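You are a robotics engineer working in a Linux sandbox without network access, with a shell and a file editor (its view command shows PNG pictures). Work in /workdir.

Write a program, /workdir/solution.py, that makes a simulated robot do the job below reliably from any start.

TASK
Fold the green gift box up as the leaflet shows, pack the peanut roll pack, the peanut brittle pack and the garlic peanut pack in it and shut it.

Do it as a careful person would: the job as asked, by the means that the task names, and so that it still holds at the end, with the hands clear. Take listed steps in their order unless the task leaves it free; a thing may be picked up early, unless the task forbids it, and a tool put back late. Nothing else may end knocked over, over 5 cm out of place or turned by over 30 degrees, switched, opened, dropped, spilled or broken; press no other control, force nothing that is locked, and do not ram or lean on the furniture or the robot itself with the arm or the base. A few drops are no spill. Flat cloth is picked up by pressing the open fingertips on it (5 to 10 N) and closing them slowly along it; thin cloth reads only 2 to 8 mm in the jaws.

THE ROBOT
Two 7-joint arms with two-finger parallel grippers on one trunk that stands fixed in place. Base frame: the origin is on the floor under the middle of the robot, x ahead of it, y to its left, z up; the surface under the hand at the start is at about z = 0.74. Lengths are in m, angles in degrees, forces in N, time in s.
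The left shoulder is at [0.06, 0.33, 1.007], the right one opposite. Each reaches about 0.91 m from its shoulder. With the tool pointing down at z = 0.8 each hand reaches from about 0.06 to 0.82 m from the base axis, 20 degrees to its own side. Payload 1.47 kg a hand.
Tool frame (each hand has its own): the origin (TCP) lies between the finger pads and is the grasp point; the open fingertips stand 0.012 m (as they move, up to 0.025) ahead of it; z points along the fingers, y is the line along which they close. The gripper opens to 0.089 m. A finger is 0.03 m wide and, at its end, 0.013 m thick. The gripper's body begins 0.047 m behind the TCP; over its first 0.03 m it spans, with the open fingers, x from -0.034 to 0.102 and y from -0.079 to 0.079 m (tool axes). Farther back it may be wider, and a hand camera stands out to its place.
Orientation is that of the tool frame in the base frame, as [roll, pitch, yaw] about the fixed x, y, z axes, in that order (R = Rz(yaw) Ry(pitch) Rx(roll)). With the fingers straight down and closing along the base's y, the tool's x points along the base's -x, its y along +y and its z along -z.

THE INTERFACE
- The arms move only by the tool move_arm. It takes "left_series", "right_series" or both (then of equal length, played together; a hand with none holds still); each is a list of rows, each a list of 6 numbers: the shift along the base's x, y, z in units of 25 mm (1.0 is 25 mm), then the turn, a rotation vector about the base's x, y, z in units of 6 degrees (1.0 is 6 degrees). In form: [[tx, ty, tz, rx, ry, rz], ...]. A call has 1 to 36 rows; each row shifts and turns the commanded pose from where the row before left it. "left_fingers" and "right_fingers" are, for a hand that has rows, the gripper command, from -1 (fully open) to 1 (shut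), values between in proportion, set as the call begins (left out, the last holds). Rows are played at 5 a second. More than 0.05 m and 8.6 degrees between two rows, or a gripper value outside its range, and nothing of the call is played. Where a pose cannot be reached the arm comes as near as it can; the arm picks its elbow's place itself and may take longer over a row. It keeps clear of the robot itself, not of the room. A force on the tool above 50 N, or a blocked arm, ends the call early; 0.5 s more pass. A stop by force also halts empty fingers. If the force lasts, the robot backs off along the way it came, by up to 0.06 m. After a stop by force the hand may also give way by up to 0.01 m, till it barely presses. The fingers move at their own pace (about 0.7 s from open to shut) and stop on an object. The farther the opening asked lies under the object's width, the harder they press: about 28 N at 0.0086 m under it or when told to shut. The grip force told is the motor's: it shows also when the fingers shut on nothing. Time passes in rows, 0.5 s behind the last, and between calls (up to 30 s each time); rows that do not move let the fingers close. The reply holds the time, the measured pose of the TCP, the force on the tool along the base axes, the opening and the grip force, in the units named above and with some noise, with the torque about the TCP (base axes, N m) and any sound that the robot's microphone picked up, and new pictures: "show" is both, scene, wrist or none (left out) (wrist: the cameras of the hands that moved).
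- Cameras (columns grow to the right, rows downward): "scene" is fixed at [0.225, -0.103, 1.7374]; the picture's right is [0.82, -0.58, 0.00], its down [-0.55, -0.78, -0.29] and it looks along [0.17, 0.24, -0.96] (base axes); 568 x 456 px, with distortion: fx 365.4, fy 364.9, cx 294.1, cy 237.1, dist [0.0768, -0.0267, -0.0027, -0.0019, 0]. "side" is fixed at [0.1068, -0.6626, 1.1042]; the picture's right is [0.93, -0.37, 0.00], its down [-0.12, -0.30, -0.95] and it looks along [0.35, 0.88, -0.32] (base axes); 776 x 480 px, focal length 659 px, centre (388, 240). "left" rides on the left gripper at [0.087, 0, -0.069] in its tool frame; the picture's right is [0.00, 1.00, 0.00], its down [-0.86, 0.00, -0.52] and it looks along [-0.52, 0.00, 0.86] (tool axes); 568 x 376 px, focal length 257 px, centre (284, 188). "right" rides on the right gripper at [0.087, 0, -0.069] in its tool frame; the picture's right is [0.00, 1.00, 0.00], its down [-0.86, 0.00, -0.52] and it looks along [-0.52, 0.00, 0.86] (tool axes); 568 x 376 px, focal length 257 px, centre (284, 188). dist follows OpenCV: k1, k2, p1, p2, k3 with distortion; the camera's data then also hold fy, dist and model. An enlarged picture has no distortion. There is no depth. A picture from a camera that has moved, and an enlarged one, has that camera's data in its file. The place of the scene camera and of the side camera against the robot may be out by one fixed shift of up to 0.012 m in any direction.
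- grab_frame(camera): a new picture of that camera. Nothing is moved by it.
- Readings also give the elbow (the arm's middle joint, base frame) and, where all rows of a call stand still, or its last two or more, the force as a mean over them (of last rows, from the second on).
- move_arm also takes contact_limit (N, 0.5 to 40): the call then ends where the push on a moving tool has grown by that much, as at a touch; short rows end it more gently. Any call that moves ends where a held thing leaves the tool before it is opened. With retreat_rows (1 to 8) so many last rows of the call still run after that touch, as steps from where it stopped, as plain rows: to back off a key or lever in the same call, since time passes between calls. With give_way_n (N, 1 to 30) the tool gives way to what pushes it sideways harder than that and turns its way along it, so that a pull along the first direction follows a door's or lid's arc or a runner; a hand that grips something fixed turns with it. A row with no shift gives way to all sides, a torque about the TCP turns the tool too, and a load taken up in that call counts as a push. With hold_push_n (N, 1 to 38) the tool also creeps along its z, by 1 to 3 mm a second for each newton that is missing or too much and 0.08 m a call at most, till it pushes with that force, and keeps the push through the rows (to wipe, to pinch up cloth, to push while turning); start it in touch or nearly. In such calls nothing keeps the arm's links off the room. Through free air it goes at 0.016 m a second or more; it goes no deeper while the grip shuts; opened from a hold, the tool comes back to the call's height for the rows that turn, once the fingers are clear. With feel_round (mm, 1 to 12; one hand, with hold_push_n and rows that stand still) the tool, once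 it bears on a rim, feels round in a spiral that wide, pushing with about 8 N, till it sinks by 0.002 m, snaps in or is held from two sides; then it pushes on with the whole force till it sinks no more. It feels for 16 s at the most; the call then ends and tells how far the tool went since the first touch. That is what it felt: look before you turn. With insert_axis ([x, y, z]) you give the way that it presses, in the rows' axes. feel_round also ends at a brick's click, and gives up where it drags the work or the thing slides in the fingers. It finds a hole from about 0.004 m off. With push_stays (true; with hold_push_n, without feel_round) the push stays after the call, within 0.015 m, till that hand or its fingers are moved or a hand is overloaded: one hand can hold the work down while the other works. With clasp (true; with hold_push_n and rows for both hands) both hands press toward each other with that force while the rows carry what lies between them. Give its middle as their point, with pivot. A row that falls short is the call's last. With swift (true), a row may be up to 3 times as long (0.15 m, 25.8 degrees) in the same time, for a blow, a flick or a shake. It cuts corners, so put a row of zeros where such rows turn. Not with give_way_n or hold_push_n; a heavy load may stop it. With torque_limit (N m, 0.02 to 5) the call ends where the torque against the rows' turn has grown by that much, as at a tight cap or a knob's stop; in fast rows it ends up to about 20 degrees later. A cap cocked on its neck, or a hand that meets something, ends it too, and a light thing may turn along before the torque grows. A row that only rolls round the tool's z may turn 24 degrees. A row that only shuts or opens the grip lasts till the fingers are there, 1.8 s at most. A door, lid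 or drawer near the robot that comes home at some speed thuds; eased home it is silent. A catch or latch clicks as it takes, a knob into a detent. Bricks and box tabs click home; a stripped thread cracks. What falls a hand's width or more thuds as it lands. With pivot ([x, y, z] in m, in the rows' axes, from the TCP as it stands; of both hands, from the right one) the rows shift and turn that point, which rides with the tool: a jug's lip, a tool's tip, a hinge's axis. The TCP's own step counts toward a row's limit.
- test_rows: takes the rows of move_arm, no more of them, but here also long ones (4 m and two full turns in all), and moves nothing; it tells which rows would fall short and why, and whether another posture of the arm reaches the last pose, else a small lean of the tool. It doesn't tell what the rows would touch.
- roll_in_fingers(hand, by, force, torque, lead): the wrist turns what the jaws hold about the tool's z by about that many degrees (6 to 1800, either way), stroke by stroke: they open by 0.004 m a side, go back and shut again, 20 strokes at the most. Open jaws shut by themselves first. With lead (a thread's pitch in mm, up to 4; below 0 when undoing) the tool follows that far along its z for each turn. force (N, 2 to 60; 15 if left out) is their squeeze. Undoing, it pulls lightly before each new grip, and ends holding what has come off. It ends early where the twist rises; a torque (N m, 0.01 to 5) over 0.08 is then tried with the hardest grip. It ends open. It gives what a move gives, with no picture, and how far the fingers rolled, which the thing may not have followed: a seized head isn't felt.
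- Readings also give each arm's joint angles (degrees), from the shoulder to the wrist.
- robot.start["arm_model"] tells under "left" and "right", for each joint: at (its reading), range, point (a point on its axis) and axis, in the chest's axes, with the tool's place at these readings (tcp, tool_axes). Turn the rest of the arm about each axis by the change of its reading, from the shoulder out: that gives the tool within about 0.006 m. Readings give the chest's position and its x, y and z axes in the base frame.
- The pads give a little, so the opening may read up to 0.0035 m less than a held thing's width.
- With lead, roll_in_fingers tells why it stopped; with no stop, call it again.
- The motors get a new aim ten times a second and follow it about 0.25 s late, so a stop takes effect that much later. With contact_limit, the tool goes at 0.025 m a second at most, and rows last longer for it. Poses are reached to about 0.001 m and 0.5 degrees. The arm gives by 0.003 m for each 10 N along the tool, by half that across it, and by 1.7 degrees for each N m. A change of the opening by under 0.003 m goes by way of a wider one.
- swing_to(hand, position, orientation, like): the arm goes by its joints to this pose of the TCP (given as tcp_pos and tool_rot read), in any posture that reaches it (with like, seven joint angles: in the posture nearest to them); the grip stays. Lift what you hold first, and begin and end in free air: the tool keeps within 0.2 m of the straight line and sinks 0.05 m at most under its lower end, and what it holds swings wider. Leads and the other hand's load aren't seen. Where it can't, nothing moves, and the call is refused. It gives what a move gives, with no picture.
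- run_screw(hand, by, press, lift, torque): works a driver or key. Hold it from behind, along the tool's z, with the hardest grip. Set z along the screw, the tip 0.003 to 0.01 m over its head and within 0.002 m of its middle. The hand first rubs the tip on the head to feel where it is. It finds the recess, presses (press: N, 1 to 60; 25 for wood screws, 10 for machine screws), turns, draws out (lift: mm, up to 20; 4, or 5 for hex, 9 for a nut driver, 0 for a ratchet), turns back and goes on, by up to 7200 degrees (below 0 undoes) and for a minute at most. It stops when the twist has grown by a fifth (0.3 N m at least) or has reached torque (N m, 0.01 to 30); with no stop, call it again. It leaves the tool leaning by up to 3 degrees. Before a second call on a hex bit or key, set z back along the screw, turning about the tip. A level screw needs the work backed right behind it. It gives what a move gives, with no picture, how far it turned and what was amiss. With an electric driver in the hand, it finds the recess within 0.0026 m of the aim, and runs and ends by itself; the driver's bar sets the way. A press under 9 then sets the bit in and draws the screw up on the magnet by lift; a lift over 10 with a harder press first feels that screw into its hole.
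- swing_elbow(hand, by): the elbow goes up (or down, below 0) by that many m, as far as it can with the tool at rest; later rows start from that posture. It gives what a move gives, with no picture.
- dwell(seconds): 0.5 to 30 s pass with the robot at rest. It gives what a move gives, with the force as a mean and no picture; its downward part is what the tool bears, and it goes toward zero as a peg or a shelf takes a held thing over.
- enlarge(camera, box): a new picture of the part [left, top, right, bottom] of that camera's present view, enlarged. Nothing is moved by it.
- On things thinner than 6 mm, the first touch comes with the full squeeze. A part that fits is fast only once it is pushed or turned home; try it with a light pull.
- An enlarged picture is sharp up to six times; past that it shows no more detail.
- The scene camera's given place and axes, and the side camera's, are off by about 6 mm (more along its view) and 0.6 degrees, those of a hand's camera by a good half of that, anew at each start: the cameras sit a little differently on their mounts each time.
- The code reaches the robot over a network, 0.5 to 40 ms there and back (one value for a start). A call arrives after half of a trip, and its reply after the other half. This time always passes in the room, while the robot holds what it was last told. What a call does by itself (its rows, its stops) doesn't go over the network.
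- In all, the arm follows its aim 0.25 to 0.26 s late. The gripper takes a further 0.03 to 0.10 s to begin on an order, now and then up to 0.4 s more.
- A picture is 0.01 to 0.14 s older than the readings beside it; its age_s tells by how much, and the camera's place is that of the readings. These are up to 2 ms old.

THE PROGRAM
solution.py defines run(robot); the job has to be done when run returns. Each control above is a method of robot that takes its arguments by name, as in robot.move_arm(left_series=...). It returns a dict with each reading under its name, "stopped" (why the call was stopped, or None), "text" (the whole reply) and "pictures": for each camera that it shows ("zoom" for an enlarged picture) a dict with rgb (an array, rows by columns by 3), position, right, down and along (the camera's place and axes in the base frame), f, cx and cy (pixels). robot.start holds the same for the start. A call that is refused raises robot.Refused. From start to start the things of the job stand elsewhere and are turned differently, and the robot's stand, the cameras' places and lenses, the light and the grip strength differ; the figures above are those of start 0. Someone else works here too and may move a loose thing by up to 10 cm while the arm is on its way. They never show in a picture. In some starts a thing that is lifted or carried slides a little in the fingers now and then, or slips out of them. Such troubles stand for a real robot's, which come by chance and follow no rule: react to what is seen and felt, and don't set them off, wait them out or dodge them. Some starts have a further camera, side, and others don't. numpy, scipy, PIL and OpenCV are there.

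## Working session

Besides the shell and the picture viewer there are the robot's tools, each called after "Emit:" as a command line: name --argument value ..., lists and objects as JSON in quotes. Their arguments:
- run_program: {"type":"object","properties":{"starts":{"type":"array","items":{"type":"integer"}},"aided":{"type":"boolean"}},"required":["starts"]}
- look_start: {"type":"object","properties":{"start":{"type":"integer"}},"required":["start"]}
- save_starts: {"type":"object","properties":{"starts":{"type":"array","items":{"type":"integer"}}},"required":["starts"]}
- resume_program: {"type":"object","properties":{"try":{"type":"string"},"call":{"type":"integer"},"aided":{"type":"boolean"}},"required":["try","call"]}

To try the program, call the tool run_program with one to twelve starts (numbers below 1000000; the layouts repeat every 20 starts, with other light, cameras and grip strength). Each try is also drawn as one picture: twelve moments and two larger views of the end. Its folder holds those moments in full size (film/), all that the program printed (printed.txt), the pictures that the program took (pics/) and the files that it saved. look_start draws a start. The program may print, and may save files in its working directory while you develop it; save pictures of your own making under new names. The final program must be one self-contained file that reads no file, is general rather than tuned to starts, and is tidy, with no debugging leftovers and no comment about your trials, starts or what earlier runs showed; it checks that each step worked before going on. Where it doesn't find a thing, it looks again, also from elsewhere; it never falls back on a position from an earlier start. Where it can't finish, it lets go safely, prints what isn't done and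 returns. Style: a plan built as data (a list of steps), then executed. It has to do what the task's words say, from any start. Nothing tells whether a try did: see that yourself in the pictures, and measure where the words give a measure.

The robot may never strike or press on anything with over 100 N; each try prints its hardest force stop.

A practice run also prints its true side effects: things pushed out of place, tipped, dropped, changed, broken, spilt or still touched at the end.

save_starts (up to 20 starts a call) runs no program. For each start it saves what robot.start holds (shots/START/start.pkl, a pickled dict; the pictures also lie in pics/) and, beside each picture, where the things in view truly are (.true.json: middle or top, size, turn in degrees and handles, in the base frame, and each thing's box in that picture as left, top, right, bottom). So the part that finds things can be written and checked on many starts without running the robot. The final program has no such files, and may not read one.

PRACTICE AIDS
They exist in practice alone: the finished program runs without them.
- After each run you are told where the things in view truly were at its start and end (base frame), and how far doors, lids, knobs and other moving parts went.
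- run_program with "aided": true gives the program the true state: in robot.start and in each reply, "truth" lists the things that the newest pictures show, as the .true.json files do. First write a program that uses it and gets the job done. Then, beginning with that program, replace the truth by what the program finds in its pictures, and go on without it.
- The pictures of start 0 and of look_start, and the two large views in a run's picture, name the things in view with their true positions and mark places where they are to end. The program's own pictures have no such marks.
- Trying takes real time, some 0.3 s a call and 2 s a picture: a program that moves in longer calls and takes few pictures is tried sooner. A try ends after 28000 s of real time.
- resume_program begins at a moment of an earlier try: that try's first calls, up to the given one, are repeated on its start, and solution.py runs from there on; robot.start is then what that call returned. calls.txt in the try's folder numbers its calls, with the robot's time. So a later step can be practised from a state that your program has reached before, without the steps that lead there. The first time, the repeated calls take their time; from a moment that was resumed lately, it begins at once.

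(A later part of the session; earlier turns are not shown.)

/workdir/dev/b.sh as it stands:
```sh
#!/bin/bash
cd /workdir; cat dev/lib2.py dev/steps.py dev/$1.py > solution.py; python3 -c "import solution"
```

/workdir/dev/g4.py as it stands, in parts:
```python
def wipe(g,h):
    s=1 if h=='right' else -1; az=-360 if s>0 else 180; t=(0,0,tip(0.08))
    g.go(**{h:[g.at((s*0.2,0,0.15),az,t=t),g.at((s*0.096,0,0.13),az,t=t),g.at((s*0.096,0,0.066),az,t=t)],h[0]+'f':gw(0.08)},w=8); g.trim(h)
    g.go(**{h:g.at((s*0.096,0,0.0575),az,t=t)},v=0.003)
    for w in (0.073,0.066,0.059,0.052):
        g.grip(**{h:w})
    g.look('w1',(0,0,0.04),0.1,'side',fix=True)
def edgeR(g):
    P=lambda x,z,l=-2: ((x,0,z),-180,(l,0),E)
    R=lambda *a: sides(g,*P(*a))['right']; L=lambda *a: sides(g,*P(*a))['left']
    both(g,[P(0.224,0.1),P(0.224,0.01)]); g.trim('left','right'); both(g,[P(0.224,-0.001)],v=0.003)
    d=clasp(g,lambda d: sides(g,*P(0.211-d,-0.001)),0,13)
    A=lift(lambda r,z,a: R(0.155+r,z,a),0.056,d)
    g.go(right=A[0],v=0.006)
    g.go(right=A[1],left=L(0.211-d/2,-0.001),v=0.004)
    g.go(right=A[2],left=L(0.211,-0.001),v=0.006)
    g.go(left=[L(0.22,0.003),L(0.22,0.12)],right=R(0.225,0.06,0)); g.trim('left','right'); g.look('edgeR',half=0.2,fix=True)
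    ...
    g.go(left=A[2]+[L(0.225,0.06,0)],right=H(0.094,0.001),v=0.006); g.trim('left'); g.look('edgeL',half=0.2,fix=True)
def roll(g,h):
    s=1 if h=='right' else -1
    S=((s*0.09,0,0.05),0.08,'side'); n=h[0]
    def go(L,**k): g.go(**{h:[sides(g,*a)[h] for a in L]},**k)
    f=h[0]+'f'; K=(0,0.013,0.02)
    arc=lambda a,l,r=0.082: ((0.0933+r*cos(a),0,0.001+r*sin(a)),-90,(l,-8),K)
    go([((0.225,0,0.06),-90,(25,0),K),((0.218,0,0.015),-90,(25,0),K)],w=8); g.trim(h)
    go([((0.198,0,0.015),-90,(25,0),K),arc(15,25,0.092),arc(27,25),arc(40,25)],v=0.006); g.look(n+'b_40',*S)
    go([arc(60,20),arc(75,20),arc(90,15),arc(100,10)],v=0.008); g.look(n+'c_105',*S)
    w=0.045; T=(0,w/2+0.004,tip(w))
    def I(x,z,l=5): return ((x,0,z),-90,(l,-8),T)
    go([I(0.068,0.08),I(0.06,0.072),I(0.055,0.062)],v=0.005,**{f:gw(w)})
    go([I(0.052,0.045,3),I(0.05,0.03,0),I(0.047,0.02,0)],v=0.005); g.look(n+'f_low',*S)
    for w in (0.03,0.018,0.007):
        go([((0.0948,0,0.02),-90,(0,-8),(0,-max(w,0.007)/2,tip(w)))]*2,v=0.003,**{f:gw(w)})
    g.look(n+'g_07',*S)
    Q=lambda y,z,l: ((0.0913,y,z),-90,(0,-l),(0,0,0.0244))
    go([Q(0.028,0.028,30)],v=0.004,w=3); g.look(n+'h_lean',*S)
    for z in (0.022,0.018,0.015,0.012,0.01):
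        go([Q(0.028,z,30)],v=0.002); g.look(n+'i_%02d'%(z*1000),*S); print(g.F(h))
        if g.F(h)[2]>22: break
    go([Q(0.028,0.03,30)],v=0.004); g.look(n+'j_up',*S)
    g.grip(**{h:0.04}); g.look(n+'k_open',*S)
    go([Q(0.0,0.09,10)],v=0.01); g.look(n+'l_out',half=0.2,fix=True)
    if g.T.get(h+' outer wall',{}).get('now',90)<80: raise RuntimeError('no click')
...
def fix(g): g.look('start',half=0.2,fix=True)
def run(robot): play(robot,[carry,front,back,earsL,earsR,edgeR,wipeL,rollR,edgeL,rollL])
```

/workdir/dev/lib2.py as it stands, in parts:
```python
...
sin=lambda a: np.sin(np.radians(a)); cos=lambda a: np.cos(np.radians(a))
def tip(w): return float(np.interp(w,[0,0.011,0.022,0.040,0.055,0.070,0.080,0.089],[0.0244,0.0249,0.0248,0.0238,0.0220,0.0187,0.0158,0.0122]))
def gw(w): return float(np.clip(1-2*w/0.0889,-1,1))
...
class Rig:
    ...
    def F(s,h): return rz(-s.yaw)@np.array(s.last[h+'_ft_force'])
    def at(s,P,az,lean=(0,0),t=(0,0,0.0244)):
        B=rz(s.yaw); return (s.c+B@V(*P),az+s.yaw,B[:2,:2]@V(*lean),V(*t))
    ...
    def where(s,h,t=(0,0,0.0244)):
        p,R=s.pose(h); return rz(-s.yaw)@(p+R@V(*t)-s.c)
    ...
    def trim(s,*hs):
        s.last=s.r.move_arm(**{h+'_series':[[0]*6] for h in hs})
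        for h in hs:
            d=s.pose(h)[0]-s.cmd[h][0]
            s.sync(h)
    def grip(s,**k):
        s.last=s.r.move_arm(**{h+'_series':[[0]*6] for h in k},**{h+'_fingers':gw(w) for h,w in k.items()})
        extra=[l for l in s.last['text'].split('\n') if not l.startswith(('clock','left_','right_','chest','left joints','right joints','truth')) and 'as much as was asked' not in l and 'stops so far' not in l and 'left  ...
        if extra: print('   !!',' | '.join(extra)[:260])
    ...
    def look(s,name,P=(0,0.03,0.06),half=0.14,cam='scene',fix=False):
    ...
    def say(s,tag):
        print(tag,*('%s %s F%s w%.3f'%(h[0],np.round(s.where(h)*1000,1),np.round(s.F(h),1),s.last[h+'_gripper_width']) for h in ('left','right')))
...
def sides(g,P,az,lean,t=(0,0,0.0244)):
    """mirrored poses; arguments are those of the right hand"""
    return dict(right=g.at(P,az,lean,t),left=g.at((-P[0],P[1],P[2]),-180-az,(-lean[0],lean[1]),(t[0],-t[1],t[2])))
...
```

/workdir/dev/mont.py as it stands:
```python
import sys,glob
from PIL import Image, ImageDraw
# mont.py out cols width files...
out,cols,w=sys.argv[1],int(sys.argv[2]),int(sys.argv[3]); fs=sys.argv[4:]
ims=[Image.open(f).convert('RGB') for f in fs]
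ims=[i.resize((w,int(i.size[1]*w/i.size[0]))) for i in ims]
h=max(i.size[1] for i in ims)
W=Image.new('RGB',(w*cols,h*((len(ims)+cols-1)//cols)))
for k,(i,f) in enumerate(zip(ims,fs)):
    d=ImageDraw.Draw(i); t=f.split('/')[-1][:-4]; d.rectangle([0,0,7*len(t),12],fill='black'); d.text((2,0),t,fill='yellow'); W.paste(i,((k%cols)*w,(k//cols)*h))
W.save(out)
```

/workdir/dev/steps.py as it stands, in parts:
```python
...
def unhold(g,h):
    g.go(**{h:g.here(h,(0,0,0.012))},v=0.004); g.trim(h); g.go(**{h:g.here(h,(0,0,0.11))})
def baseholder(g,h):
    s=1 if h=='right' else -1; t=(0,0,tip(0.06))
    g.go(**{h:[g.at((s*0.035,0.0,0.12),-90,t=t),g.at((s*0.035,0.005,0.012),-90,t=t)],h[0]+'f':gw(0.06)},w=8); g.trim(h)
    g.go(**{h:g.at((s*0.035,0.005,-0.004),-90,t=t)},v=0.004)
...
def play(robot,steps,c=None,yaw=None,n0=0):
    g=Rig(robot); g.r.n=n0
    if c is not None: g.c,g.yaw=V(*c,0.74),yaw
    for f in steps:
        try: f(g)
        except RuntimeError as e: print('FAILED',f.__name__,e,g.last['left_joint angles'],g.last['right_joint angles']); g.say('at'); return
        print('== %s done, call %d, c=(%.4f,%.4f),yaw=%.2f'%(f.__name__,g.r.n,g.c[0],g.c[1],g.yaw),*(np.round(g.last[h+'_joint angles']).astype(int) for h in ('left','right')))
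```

View /workdir/v/top.png

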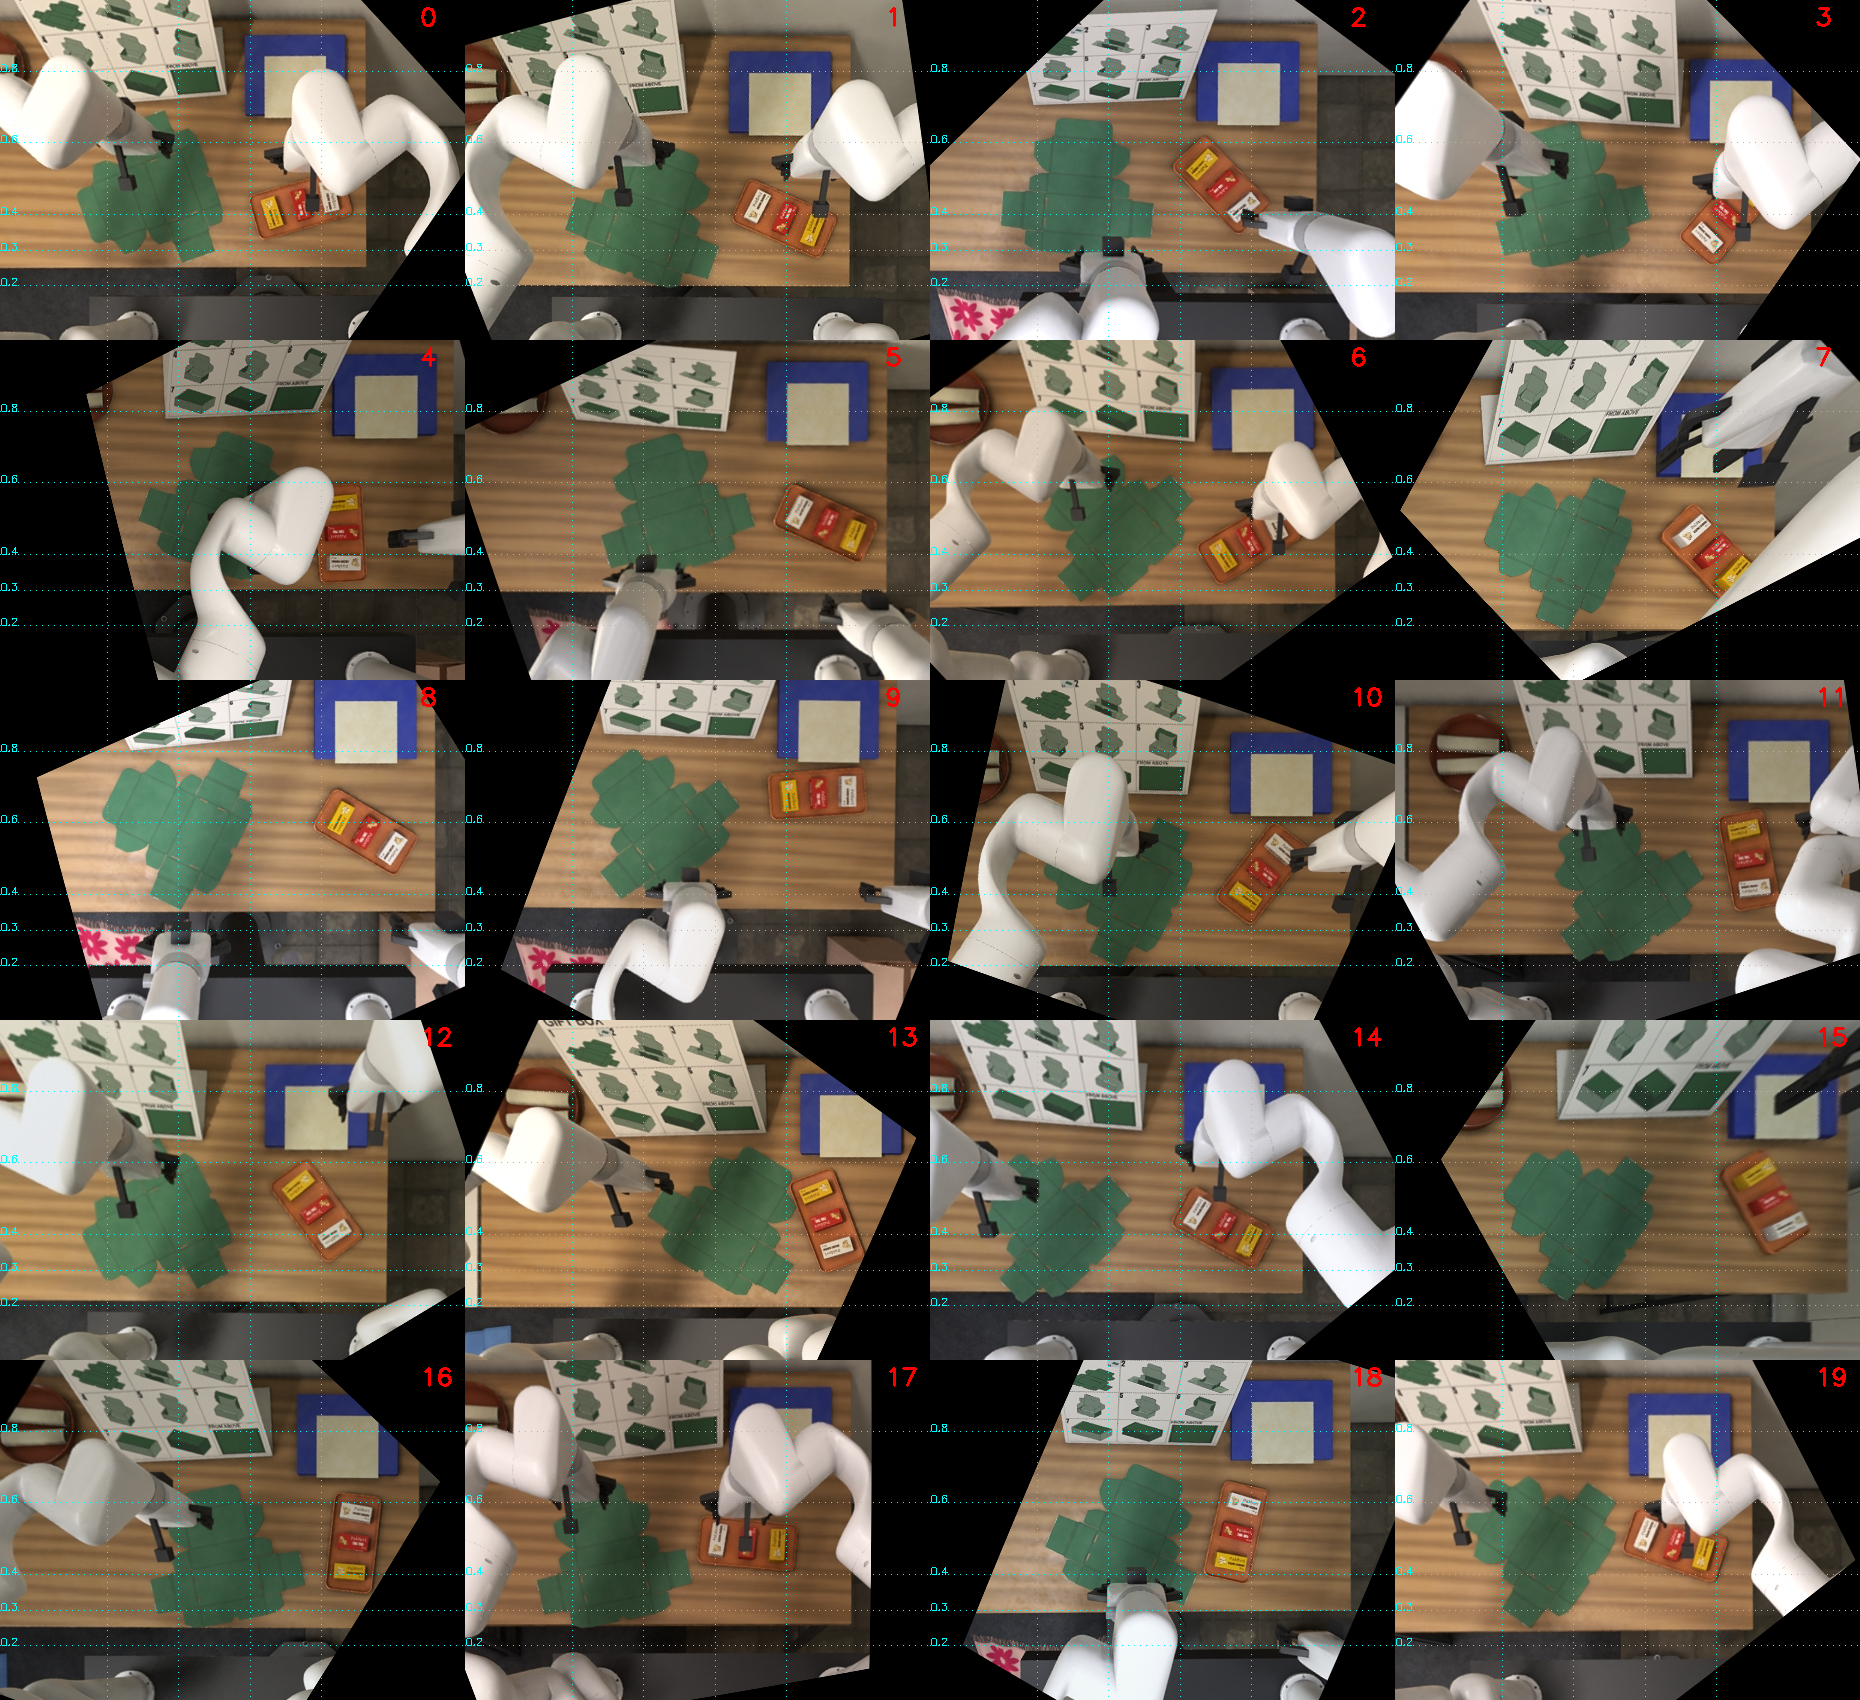

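```bash
cd /workdir
python3 - <<'E'
s=open('dev/g4.py').read()
a=s.index('def wipe'); b=s.index('def edgeR')
s='''import os
VAR=int(os.getcwd().split('start')[-1])//20 if 'start' in os.getcwd() else 0
def wipe(g,h):
    s=1 if h=='right' else -1; az=-360 if s>0 else 180; t=(0,0,tip(0.08))
    g.go(**{h:[g.at((s*0.2,0,0.15),az,t=t),g.at((s*0.096,-0.002,0.13),az,t=t),g.at((s*0.096,-0.002,0.066),az,t=t)],h[0]+'f':gw(0.08)},w=8); g.trim(h)
    g.go(**{h:g.at((s*0.096,-0.002,0.056),az,t=t)},v=0.003)
    g.look('w0',(0,0,0.04),0.1,'side',fix=True)
def wipe2(g,h):
    for w in (0.073,0.066,0.059,0.052):
        g.grip(**{h:w})
    g.look('w1',(0,0,0.04),0.1,'side',fix=True)
'''+s[b:]
s=s.replace("""    go([((0.225,0,0.06),-90,(25,0),K),((0.218,0,0.015),-90,(25,0),K)],w=8); g.trim(h)
    go([((0.198,0,0.015),-90,(25,0),K),arc(15,25,0.092),arc(27,25),arc(40,25)],v=0.006); g.look(n+'b_40',*S)
    go([arc(60,20),arc(75,20),arc(90,15),arc(100,10)],v=0.008); g.look(n+'c_105',*S)
""","""    if s>0: (baseholder if VAR==1 else wipe)(g,'left')
    go([((0.225,0,0.06),-90,(25,0),K),((0.218,0,0.015),-90,(25,0),K)],w=8); g.trim(h)
    go([((0.198,0,0.015),-90,(25,0),K),arc(15,25,0.092),arc(27,25,0.086),arc(40,25,0.086)],v=0.006); g.look(n+'b_40',*S)
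    go([arc(60,20),arc(75,20),arc(90,15),arc(100,10)],v=0.008); g.look(n+'c_105',*S)
    if s>0:
        if VAR==1:
            go([arc(75,20),arc(55,25)],v=0.008); unhold(g,'left'); g.look('x',half=0.2,fix=True); wipe(g,'left'); go([arc(75,20),arc(90,15),arc(100,10)],v=0.008)
        wipe2(g,'left')
""").replace("edgeR,wipeL,rollR","edgeR,rollR")
open('dev/g4.py','w').write(s)
E
dev/b.sh g4
```

```text
(no output)
```

Emit:
run_program --starts '[5,25]' --aided true

```text
start 5: the program ran to its end; ended at 287 s after 170 calls; force stops 1, the hardest at 54 N; side effects: gb left front ear is still touched; gb lid is still touched; gb left dust is still touched; gb left back ear is still touched; gb right inner is still touched; picture: runs/038_start5/film.png
truly, at the start (base frame, m): green gift box middle [0.468, 0.118, 0.741], turned -73.0 degrees; peanut roll pack middle [0.457, -0.369, 0.754], turned -22.0 degrees; green gift box inside top [0.472, 0.119, 0.742], turned -73.0 degrees; peanut brittle pack middle [0.491, -0.294, 0.754], turned -25.0 degrees; garlic peanut pack middle [0.524, -0.219, 0.754], turned -28.0 degrees; green gift box front wall middle [0.39, 0.095, 0.741], turned to 0.0 degrees (shut 90.0, open 0.0); green gift box left outer wall middle [0.433, 0.235, 0.741], turned to -0.0 degrees (shut 90.0, open 0.0); green gift box back wall middle [0.547, 0.141, 0.741], turned to -0.0 degrees (shut 90.0, open 0.0); green gift box left front ear middle [0.358, 0.205, 0.741], turned to -0.0 degrees (shut 90.0, open 0.0); green gift box left wall top middle [0.424, 0.265, 0.741], turned to 0.0 degrees (shut 90.0, open 0.0); green gift box left back ear middle [0.512, 0.251, 0.741], turned to 0.0 degrees (shut 90.0, open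 0.0); green gift box right outer wall middle [0.503, 0.001, 0.741], turned to -0.0 degrees (shut 90.0, open 0.0); green gift box right front ear middle [0.423, -0.014, 0.741], turned to -0.0 degrees (shut 90.0, open 0.0); green gift box left inner wall middle [0.416, 0.294, 0.741], turned to 0.0 degrees (shut 90.0, open 0.0); snack tray middle [0.491, -0.294, 0.746], turned -24.0 degrees; green gift box right back ear middle [0.577, 0.031, 0.741], turned to 0.0 degrees (shut 90.0, open 0.0)
truly, at the end (base frame, m): green gift box middle [0.433, 0.127, 0.741], turned -89.0 degrees; peanut roll pack middle [0.457, -0.369, 0.754], turned -22.0 degrees; green gift box inside top [0.437, 0.127, 0.742], turned -89.0 degrees; peanut brittle pack middle [0.491, -0.294, 0.754], turned -25.0 degrees; garlic peanut pack middle [0.524, -0.219, 0.754], turned -28.0 degrees; green gift box right inner wall middle [0.434, 0.021, 0.797], turned to 7.1 degrees (shut 90.0, open 0.0); green gift box left back ear middle [0.463, 0.219, 0.769], turned to 89.4 degrees (shut 90.0, open 0.0); green gift box right front ear middle [0.404, 0.035, 0.768], turned to 87.1 degrees (shut 90.0, open 0.0); green gift box right back ear middle [0.466, 0.034, 0.769], turned to 83.0 degrees (shut 90.0, open 0.0); green gift box left front ear middle [0.402, 0.217, 0.768], turned to 90.9 degrees (shut 90.0, open 0.0); green gift box right wall top middle [0.434, -0.005, 0.782], turned to 99.1 degrees (shut 90.0, open 0.0); green gift box right outer wall middle [0.434, 0.013, 0.761], turned to 44.2 degrees (shut 90.0, open 0.0); green gift box left lid wing middle [0.498, 0.234, 0.851], turned to 0.1 degrees (shut 90.0, open 0.0); green gift box right lid wing middle [0.501, 0.022, 0.851], turned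 to 0.4 degrees (shut 90.0, open 0.0); green gift box left outer wall middle [0.431, 0.249, 0.741], turned to 0.2 degrees (shut 90.0, open 0.0); green gift box front wall middle [0.379, 0.126, 0.769], turned to 90.3 degrees (shut 90.0, open 0.0)
truly, parts that move: green gift box front wall turns from 90 (shut) to 0 (open) degrees: 0 at the start, 0 to 148.7 on the way, 90.3 at the end; green gift box left outer wall turns from 90 (shut) to 0 (open) degrees: -0 at the start, -0 to 0.2 on the way, 0.2 at the end; green gift box back wall turns from 90 (shut) to 0 (open) degrees: -0 at the start, -0 to 147.9 on the way, 74.3 at the end; green gift box left front ear turns from 90 (shut) to 0 (open) degrees: -0 at the start, -9.5 to 147.7 on the way, 90.9 at the end; green gift box left wall top turns from 90 (shut) to 0 (open) degrees: 0 at the start, 0 to 0 on the way, 0 at the end; green gift box left back ear turns from 90 (shut) to 0 (open) degrees: 0 at the start, -9.3 to 146 on the way, 89.4 at the end; green gift box right outer wall turns from 90 (shut) to 0 (open) degrees: -0 at the start, -0.1 to 71.7 on the way, 44.2 at the end; green gift box right front ear turns from 90 (shut) to 0 (open) degrees: -0 at the start, -9.5 to 146.9 on the way, 87.1 at the end
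W=76 | off -0.1 -0.8 yaw 0.1 z 0 tilt 0 | F [0.3 0.4 0.4] [-0.2 -0.4  0.3]
== front done, call 31, c=(0.4392,0.1201),yaw=-90.03 [   1   71   45   50  -45   71 -145] [ -79  -37  130  115   42   48 -153]
   clasp d 7.3 f 14.1 n 3 [ 25.2 266.7   3.6] [ 27.  -54.5   0. ]
 > tuck FW=76 TF=58 | off 0.0 -6.8 yaw 1.0 z 0 tilt 0 | F [0. 0. 0.] [ 0.6 -0.7  0.3]
 > back1 BW=64 FW=75 TF=7 | off 0.6 1.2 yaw -0.5 z 0 tilt 0 | F [-0.5 -0.2 -1. ] [ 1.5 -1.6 13.8]
   reset ['left', 'right']
 > back  | off -0.4 -2.0 yaw 0.5 z 0 tilt 0 | F [ 0.3 -0.9  0.3] [ 0.3  0.3 -0.9]
== back done, call 79, c=(0.4316,0.1199),yaw=-89.04 [-118   38  122  134  -33   72 -127] [ -80   21  114  125  -22   66 -105]
   reset ['right']
 > ears_left LBE=73 LFE=74 | off 0.6 0.4 yaw 0.2 z 0 tilt 0 | F [ 0.7 -0.3  0.5] [-0.1 -0.5 -0.9]
== earsL done, call 104, c=(0.4320,0.1193),yaw=-88.85 [-103   58  118  132  -49   86 -113] [ -80   22  115  126  -22   66 -105]
 > ears_right LBE=73 LFE=74 RBE=72 RFE=74 | off 0.3 1.0 yaw 0.0 z 0 tilt 0 | F [ 0.4 -0.1  1. ] [-0.2  0.   0.2]
== earsR done, call 132, c=(0.4330,0.1191),yaw=-88.84 [-103   58  118  132  -48   86 -113] [-65  39 107 123 -39  75 -92]
   clasp d 6.6 f 12.0 n 2 [-210.2    0.6   -0.2] [210.6  -0.5  -0. ]
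 > edgeR LBE=73 LFE=74 RBE=72 RFE=74 RIW=23 | off 1.8 0.6 yaw 0.2 z 0 tilt 0 | F [0.7 0.2 0.9] [ 0.1 -0.6 -0.1]
== edgeR done, call 150, c=(0.4337,0.1173),yaw=-88.66 [-106   41  109  142  -46   64  -56] [-46  24  75 134 -34  45 -37]
 > w0 BW=74 FW=76 LBE=74 LFE=76 RIW=23 | off -0.2 0.1 yaw 0.0 z 0 tilt 0 | F [ 0.1 -0.4  5.3] [-0.1 -0.6  0.2]
 > rb_40 FW=77 LBE=88 LFE=94 RBE=72 RFE=74 RIW=47 ROW=12 RWT=11 | off -9.4 -0.2 yaw -0.5 z 0 tilt 0 | F [0.1 0.9 4.6] [ 0.7  0.2 -0.5]
 > rc_105 LBE=88 LFE=96 RBE=79 RFE=80 RIW=78 ROW=58 RWT=12 | off -9.5 -1.5 yaw -0.9 z 0 tilt 0 | F [0.  0.2 5.1] [0.5 0.4 0.3]
 > w1 LBE=90 LFE=95 RBE=87 RFE=89 RIW=79 ROW=57 RWT=11 | off -9.5 -1.5 yaw -0.9 z 0 tilt 0 | F [-0.4 -4.  12. ] [-0.2 -0.9  0.9]
   !! stopped in row 10 (right hand): the force on the tool passed its limit at 54 N (the readings are from after the stop); the commanded pose is now the measured one
FAILED rollR stopped in row 10 (right hand): the force on the tool passed its limit at 54 N (the readings are from after the stop); the commanded pose is now the measured one [-120.1, 0.2, 137.7, 145.2, -0.4, 33.8, 109.2] [-9.9, 45.9, 67.7, 112.1, -59.6, 60.7, -94.6]
at l [-85.    2.7  54. ] F[-1.   0.4  4.6] w0.049 r [76.5  2.3 51.2] F[-0.1  1.5 -0.5] w0.066

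start 25: the program ran to its end; ended at 337 s after 215 calls; force stops 0; side effects: gb left front ear is still touched; gb left back ear is still touched; picture: runs/038_start25/film.png
truly, at the start (base frame, m): green gift box middle [0.468, 0.118, 0.741], turned -73.0 degrees; peanut roll pack middle [0.457, -0.369, 0.754], turned -22.0 degrees; green gift box inside top [0.472, 0.119, 0.742], turned -73.0 degrees; peanut brittle pack middle [0.491, -0.294, 0.754], turned -25.0 degrees; garlic peanut pack middle [0.524, -0.219, 0.754], turned -28.0 degrees; green gift box right outer wall middle [0.503, 0.001, 0.741], turned to -0.0 degrees (shut 90.0, open 0.0); green gift box front wall middle [0.39, 0.095, 0.741], turned to 0.0 degrees (shut 90.0, open 0.0); green gift box right front ear middle [0.423, -0.014, 0.741], turned to -0.0 degrees (shut 90.0, open 0.0); green gift box right wall top middle [0.511, -0.028, 0.741], turned to 0.0 degrees (shut 90.0, open 0.0); green gift box back wall middle [0.547, 0.141, 0.741], turned to -0.0 degrees (shut 90.0, open 0.0); green gift box right back ear middle [0.577, 0.031, 0.741], turned to 0.0 degrees (shut 90.0, open 0.0); snack tray middle [0.491, -0.294, 0.746], turned -24.0 degrees; green gift box right inner wall middle [0.52, -0.057, 0.741], turned to 0.0 degrees (shut 90.0, open 0.0); green gift box left front ear middle [0.358, 0.205, 0.741], turned to -0.0 degrees (shut 90.0, open 0.0); green gift box left outer wall middle [0.433, 0.235, 0.741], turned to -0.0 degrees (shut 90.0, open 0.0); green gift box lid middle [0.624, 0.164, 0.741], turned to -0.0 degrees (shut 90.0, open 0.0)
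truly, at the end (base frame, m): green gift box middle [0.45, 0.121, 0.747], turned -85.0 degrees; peanut roll pack middle [0.457, -0.369, 0.754], turned -22.0 degrees; green gift box inside top [0.454, 0.121, 0.748], turned -85.0 degrees; peanut brittle pack middle [0.491, -0.294, 0.754], turned -25.0 degrees; garlic peanut pack middle [0.524, -0.219, 0.754], turned -28.0 degrees; green gift box right inner wall middle [0.458, 0.022, 0.814], turned to 75.6 degrees (shut 90.0, open 0.0); green gift box left front ear middle [0.41, 0.219, 0.767], turned to 68.4 degrees (shut 90.0, open 0.0); green gift box left back ear middle [0.474, 0.222, 0.769], turned to 74.1 degrees (shut 90.0, open 0.0); green gift box right wall top middle [0.46, -0.005, 0.803], turned to 30.9 degrees (shut 90.0, open 0.0); green gift box right front ear middle [0.428, 0.029, 0.78], turned to 87.8 degrees (shut 90.0, open 0.0); green gift box left outer wall middle [0.439, 0.242, 0.741], turned to 3.9 degrees (shut 90.0, open 0.0); green gift box left lid wing middle [0.503, 0.239, 0.85], turned to 0.1 degrees (shut 90.0, open 0.0); green gift box right outer wall middle [0.459, 0.012, 0.777], turned to 51.1 degrees (shut 90.0, open 0.0); green gift box right lid wing middle [0.521, 0.028, 0.865], turned to 0.1 degrees (shut 90.0, open 0.0); green gift box right back ear middle [0.49, 0.033, 0.782], turned to 84.0 degrees (shut 90.0, open 0.0); green gift box left wall top middle [0.437, 0.273, 0.741], turned to 0.2 degrees (shut 90.0, open 0.0)
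truly, parts that move: green gift box right outer wall turns from 90 (shut) to 0 (open) degrees: -0 at the start, -1.7 to 90.4 on the way, 51.1 at the end; green gift box front wall turns from 90 (shut) to 0 (open) degrees: 0 at the start, 0 to 148.3 on the way, 90.4 at the end; green gift box right front ear turns from 90 (shut) to 0 (open) degrees: -0 at the start, -9.2 to 154.4 on the way, 87.8 at the end; green gift box right wall top turns from 90 (shut) to 0 (open) degrees: 0 at the start, -0.2 to 55.4 on the way, 30.9 at the end; green gift box back wall turns from 90 (shut) to 0 (open) degrees: -0 at the start, -0.1 to 148.1 on the way, 82.8 at the end; green gift box right back ear turns from 90 (shut) to 0 (open) degrees: 0 at the start, -9.8 to 144 on the way, 84 at the end; green gift box right inner wall turns from 90 (shut) to 0 (open) degrees: 0 at the start, 0 to 134.8 on the way, 75.6 at the end; green gift box left front ear turns from 90 (shut) to 0 (open) degrees: -0 at the start, -9.2 to 144 on the way, 68.4 at the end
-37]
 > rb_40 BW=75 FW=76 LBE=73 LFE=72 RBE=72 RFE=78 RIW=44 ROW=21 RWT=8 | off 0.0 0.9 yaw 0.3 z 0 tilt 0 | F [-2.7 -1.5 12.1] [ 0.5 -0.3 -0.5]
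 > rc_105 BW=69 FW=73 LBE=73 LFE=72 RBE=85 RFE=86 RIW=58 ROW=80 RWT=12 | off 0.0 1.1 yaw 0.0 z 0 tilt 0 | F [-2.4 -0.1 11.5] [ 0.9 -1.1  1.6]
 > x BW=69 LBE=73 RBE=72 RFE=78 RIW=32 ROW=45 RWT=2 TF=6 | off -2.2 0.9 yaw -0.4 z 0 tilt 0 | F [0.2 0.7 0.1] [ 1.1 -0.9  0.1]
 > w0 FW=75 LBE=72 LFE=72 RBE=72 RFE=78 RIW=31 ROW=40 RWT=2 | off -6.1 -0.2 yaw -0.6 z 0 tilt 0 | F [-1.4  0.6  6.2] [ 0.4  0.6 -0.4]
 > w1 LBE=73 LFE=74 RBE=90 RFE=90 RIW=39 ROW=90 RWT=5 | off -0.1 0.1 yaw -0.0 z 0 tilt 0 | F [-0.5 -0.7 10.6] [-0.4 -0.8  0.5]
 > rf_low BW=83 FW=92 LBE=73 LFE=74 RBE=90 RFE=90 RIW=123 ROW=90 RWT=9 | off 0.2 -0.2 yaw 0.0 z 0 tilt 0 | F [-0.8 -1.3 11.9] [ 0.1 -0.   0.8]
 > rg_07 LBE=71 LFE=73 LOW=2 RBE=90 RFE=90 RIW=125 ROW=90 RWT=49 | off 1.5 -0.8 yaw -0.8 z 2 tilt 1 | F [-1.9 -1.6 11.6] [-0.2  1.   0.6]
 > rh_lean FW=91 LBE=81 LFE=76 LOW=3 RBE=90 RFE=90 RIW=125 ROW=90 RWT=54 | off 0.3 15.6 yaw 5.7 z 5 tilt 3 | F [1.2 0.9 8.6] [-1.9 -3.6 -1.8]
 > ri_22 FW=91 LBE=79 LFE=72 RBE=90 RFE=90 RIW=125 ROW=90 RWT=55 | off 0.5 16.0 yaw 5.6 z 2 tilt 1 | F [ 0.2 -0.7  9.1] [ 1.  -1.6  1.2]
[ 1.  -1.6  1.2]
 > ri_18 FW=91 LBE=78 LFE=70 RBE=90 RFE=90 RIW=125 ROW=90 RWT=55 | off 0.4 15.8 yaw 5.5 z 1 tilt 1 | F [ 1.8 -0.   9.7] [-0.6 -0.5  1.5]
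[-0.6 -0.5  1.5]
 > ri_15 FW=91 LBE=77 LFE=69 RBE=90 RFE=90 RIW=124 ROW=90 RWT=55 | off 0.4 15.8 yaw 5.5 z 0 tilt 0 | F [ 1.1 -0.   8.6] [ 1.1 -1.7  5. ]
[ 1.1 -1.7  5. ]
 > ri_12 FW=91 LBE=77 LFE=69 RBE=90 RFE=90 RIW=124 ROW=90 RWT=55 | off 0.4 16.1 yaw 5.5 z 0 tilt 0 | F [ 1.5 -0.1  9.2] [ 2.8 -2.3  8.5]
[ 2.8 -2.3  8.5]
 > ri_10 FW=91 LBE=77 LFE=69 RBE=90 RFE=90 RIW=124 ROW=90 RWT=55 | off 0.4 16.1 yaw 5.5 z 0 tilt 0 | F [ 0.5 -0.1  9.9] [ 0.9 -1.9 10. ]
[ 0.9 -1.9 10. ]
 > rj_up FW=90 LBE=76 LFE=69 LOW=5 RBE=90 RFE=90 RIW=124 ROW=90 RWT=55 | off 3.6 16.4 yaw 5.2 z 8 tilt 5 | F [-1.6  0.6  8.4] [-0.5 -0.7 -2.3]
 > rk_open LBE=75 LFE=69 LOW=4 RBE=89 RFE=89 RIW=114 ROW=89 RWT=42 | off 3.6 16.4 yaw 5.2 z 6 tilt 4 | F [ 1.1 -0.5  6.6] [-0.1 -0.1  0.9]
 > rl_out LBE=74 LFE=68 LOW=4 RBE=84 RFE=88 RIW=76 ROW=51 RWT=31 | off 3.9 16.0 yaw 5.0 z 6 tilt 4 | F [-0.2 -0.4  7.3] [ 0.7 -0.   0.1]
FAILED rollR no click [-118.1, -1.6, 135.6, 144.3, 1.8, 34.6, 106.8] [-18.6, 38.1, 73.5, 118.0, -55.8, 56.9, -96.0]
at l [-93.3  -7.2  49.9] F[-0.2 -0.4  7.3] w0.050 r [ 85.6 -22.2  90.5] F[ 0.7 -0.1  0.1] w0.040
```

```bash
cd /workdir; python3 dev/mont.py v/m.png 3 520 runs/038_start25/{rb_40,rg_07,rh_lean,ri_18,ri_10}.png runs/038_start5/rb_40.png
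```

```text
(no output)
```

View /workdir/v/m.png

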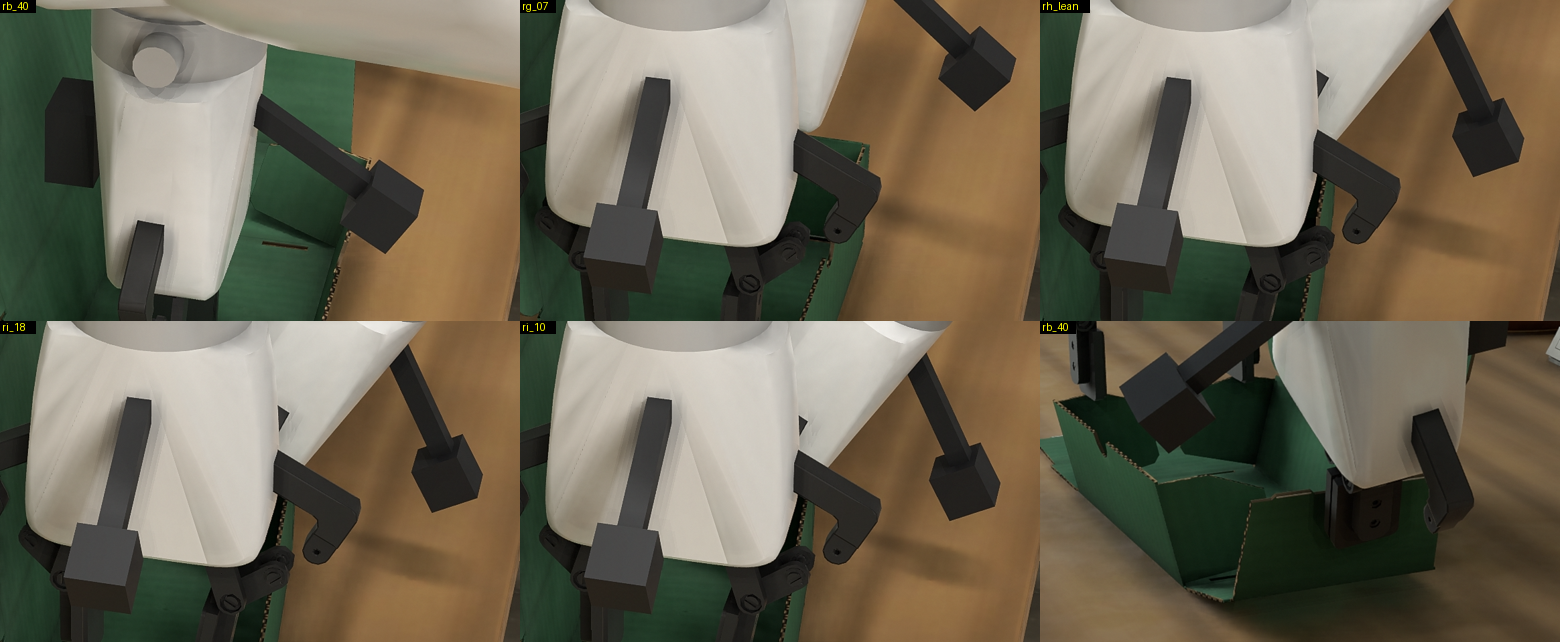

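```bash
cd /workdir; grep -E "== " runs/038_start25/printed.txt | cut -c1-60; sed -n '146,185p' runs/038_start25/calls.txt | tr '\n' ';'; ls runs/038_start25/pics | tail -60 | grep png | tr '\n' ' '
python3 - <<'E'
s=open('dev/g4.py').read()
a=s.index('def roll'); 
s=s[:a]+'''
def raise_(g,h):
    s=1 if h=='right' else -1
    def go(L,**k): g.go(**{h:[sides(g,*a)[h] for a in L]},**k)
    K=(0,0.013,0.02)
    arc=lambda a,l,r=0.082: ((0.0933+r*cos(a),0,0.001+r*sin(a)),-90,(l,-8),K)
    if s>0: baseholder(g,'left')
    go([((0.225,0,0.06),-90,(25,0),K),((0.218,0,0.015),-90,(25,0),K)],w=8); g.trim(h)
    go([((0.198,0,0.015),-90,(25,0),K),arc(15,25,0.092),arc(27,25,0.086),arc(40,25,0.086)],v=0.006)
    go([arc(60,20),arc(75,20),arc(90,15),arc(100,10)],v=0.008)
    if s>0: go([arc(75,20),arc(55,25)],v=0.008); unhold(g,'left'); g.look('x',half=0.2,fix=True)
def roll(g,h,LEAN=40):
    s=1 if h=='right' else -1
    S=((s*0.09,0,0.05),0.08,'side'); n=h[0]
    def go(L,**k): g.go(**{h:[sides(g,*a)[h] for a in L]},**k)
    f=h[0]+'f'; K=(0,0.013,0.02)
    arc=lambda a,l,r=0.082: ((0.0933+r*cos(a),0,0.001+r*sin(a)),-90,(l,-8),K)
    if s>0: wipe(g,'left'); go([arc(75,20),arc(90,15),arc(100,10)],v=0.008); wipe2(g,'left')
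    w=0.045; T=(0,w/2+0.004,tip(w))
    def I(x,z,l=5,y=0,m=8): return ((x,y,z),-90,(l,-m),T)
    go([I(0.068,0.08),I(0.06,0.074,5,0.01,20),I(0.055,0.068,3,0.025,32)],v=0.005,w=4,**{f:gw(w)})
    go([I(0.052,0.052,0,0.028,LEAN),I(0.05,0.038,0,0.028,LEAN),I(0.049,0.03,0,0.028,LEAN)],v=0.005,w=4); g.look(n+'f_low',*S)
    for w in (0.03,0.018,0.008):
        go([((0.0948,0.028,0.028),-90,(0,-LEAN),(0,-max(w,0.007)/2,tip(w)))]*2,v=0.003,**{f:gw(w)})
    g.look(n+'g_07',*S); g.say('g')
    Q=lambda y,z,l: ((0.091,y,z),-90,(0,-l),(0,0,0.0244))
    for z in (0.024,0.021,0.018,0.015,0.012,0.009,0.006):
        go([Q(0.028,z,LEAN)],v=0.002); g.look(n+'i_%02d'%(z*1000),*S); print('    z %.1f'%(g.where(h)[2]*1000),np.round(g.F(h),1),g.last[h+'_torque'],g.last[h+'_finger_force'],g.last[h+'_gripper_width'])
        if g.F(h)[2]>32: break
    g.grip(**{h:0.012})
    go([Q(0.028,0.03,LEAN)],v=0.004); g.look(n+'j_up',*S)
    g.grip(**{h:0.04}); g.look(n+'k_open',*S)
    go([Q(0.0,0.09,10)],v=0.01); g.look(n+'l_out',half=0.2,fix=True)
    if g.T.get(h+' outer wall',{}).get('now',90)<80: raise RuntimeError('no click')
def rollR(g): roll(g,'right')
def rollL(g): roll(g,'left')
def raiseR(g): raise_(g,'right')
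def raiseL(g): raise_(g,'left')
def fix(g): g.look('start',half=0.2,fix=True)
def run(robot): play(robot,[fix,rollR,edgeL,raiseL,rollL],c=(0.432,0.12),yaw=-89)
'''
open('dev/g4.py','w').write(s)
E
dev/b.sh g4
```

```text
== carry done, call 13, c=(0.4398,0.1206),yaw=-90.27 [-123  
== front done, call 31, c=(0.4375,0.1207),yaw=-90.22 [   0  
== back done, call 79, c=(0.4320,0.1190),yaw=-89.28 [-117   
== earsL done, call 104, c=(0.4316,0.1191),yaw=-89.06 [-104 
== earsR done, call 132, c=(0.4329,0.1173),yaw=-89.26 [-104 
== edgeR done, call 152, c=(0.4333,0.1160),yaw=-89.07 [-107 
146 261.9 s move_arm;147 263.7 s move_arm;148 264.4 s move_arm;149 264.4 s enlarge;150 264.7 s enlarge;151 264.8 s grab_frame;152 264.8 s grab_frame;153 268.6 s move_arm;154 269.3 s move_arm;155 270.6 s move_arm;156 274.0 s move_arm;157 274.7 s move_arm;158 278.5 s move_arm;159 278.5 s enlarge;160 281.8 s move_arm;161 281.8 s enlarge;162 284.5 s move_arm;163 285.8 s move_arm;164 286.5 s move_arm;165 287.2 s move_arm;166 288.6 s move_arm;167 288.6 s enlarge;168 288.9 s enlarge;169 289.0 s grab_frame;170 289.0 s grab_frame;171 296.8 s move_arm;172 298.3 s move_arm;173 299.1 s move_arm;174 300.4 s move_arm;175 300.4 s enlarge;176 300.8 s enlarge;177 300.8 s grab_frame;178 300.9 s grab_frame;179 303.4 s move_arm;180 304.4 s move_arm;181 305.3 s move_arm;182 310.8 s move_arm;183 311.8 s move_arm;184 311.8 s enlarge;185 312.1 s enlarge;182_left.png 183_right.png 191_zoom.png 193_zoom.png 199_zoom.png 200_zoom.png 201_left.png 202_right.png 208_zoom.png 209_zoom.png 210_left.png 211_right.png 217_zoom.png 218_zoom.png 219_left.png 220_right.png 224_zoom.png 228_zoom.png 230_zoom.png 232_zoom.png 234_zoom.png 236_zoom.png 238_zoom.png 241_zoom.png 243_zoom.png 245_zoom.png 247_zoom.png 248_zoom.png 249_left.png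 250_right.png 
```

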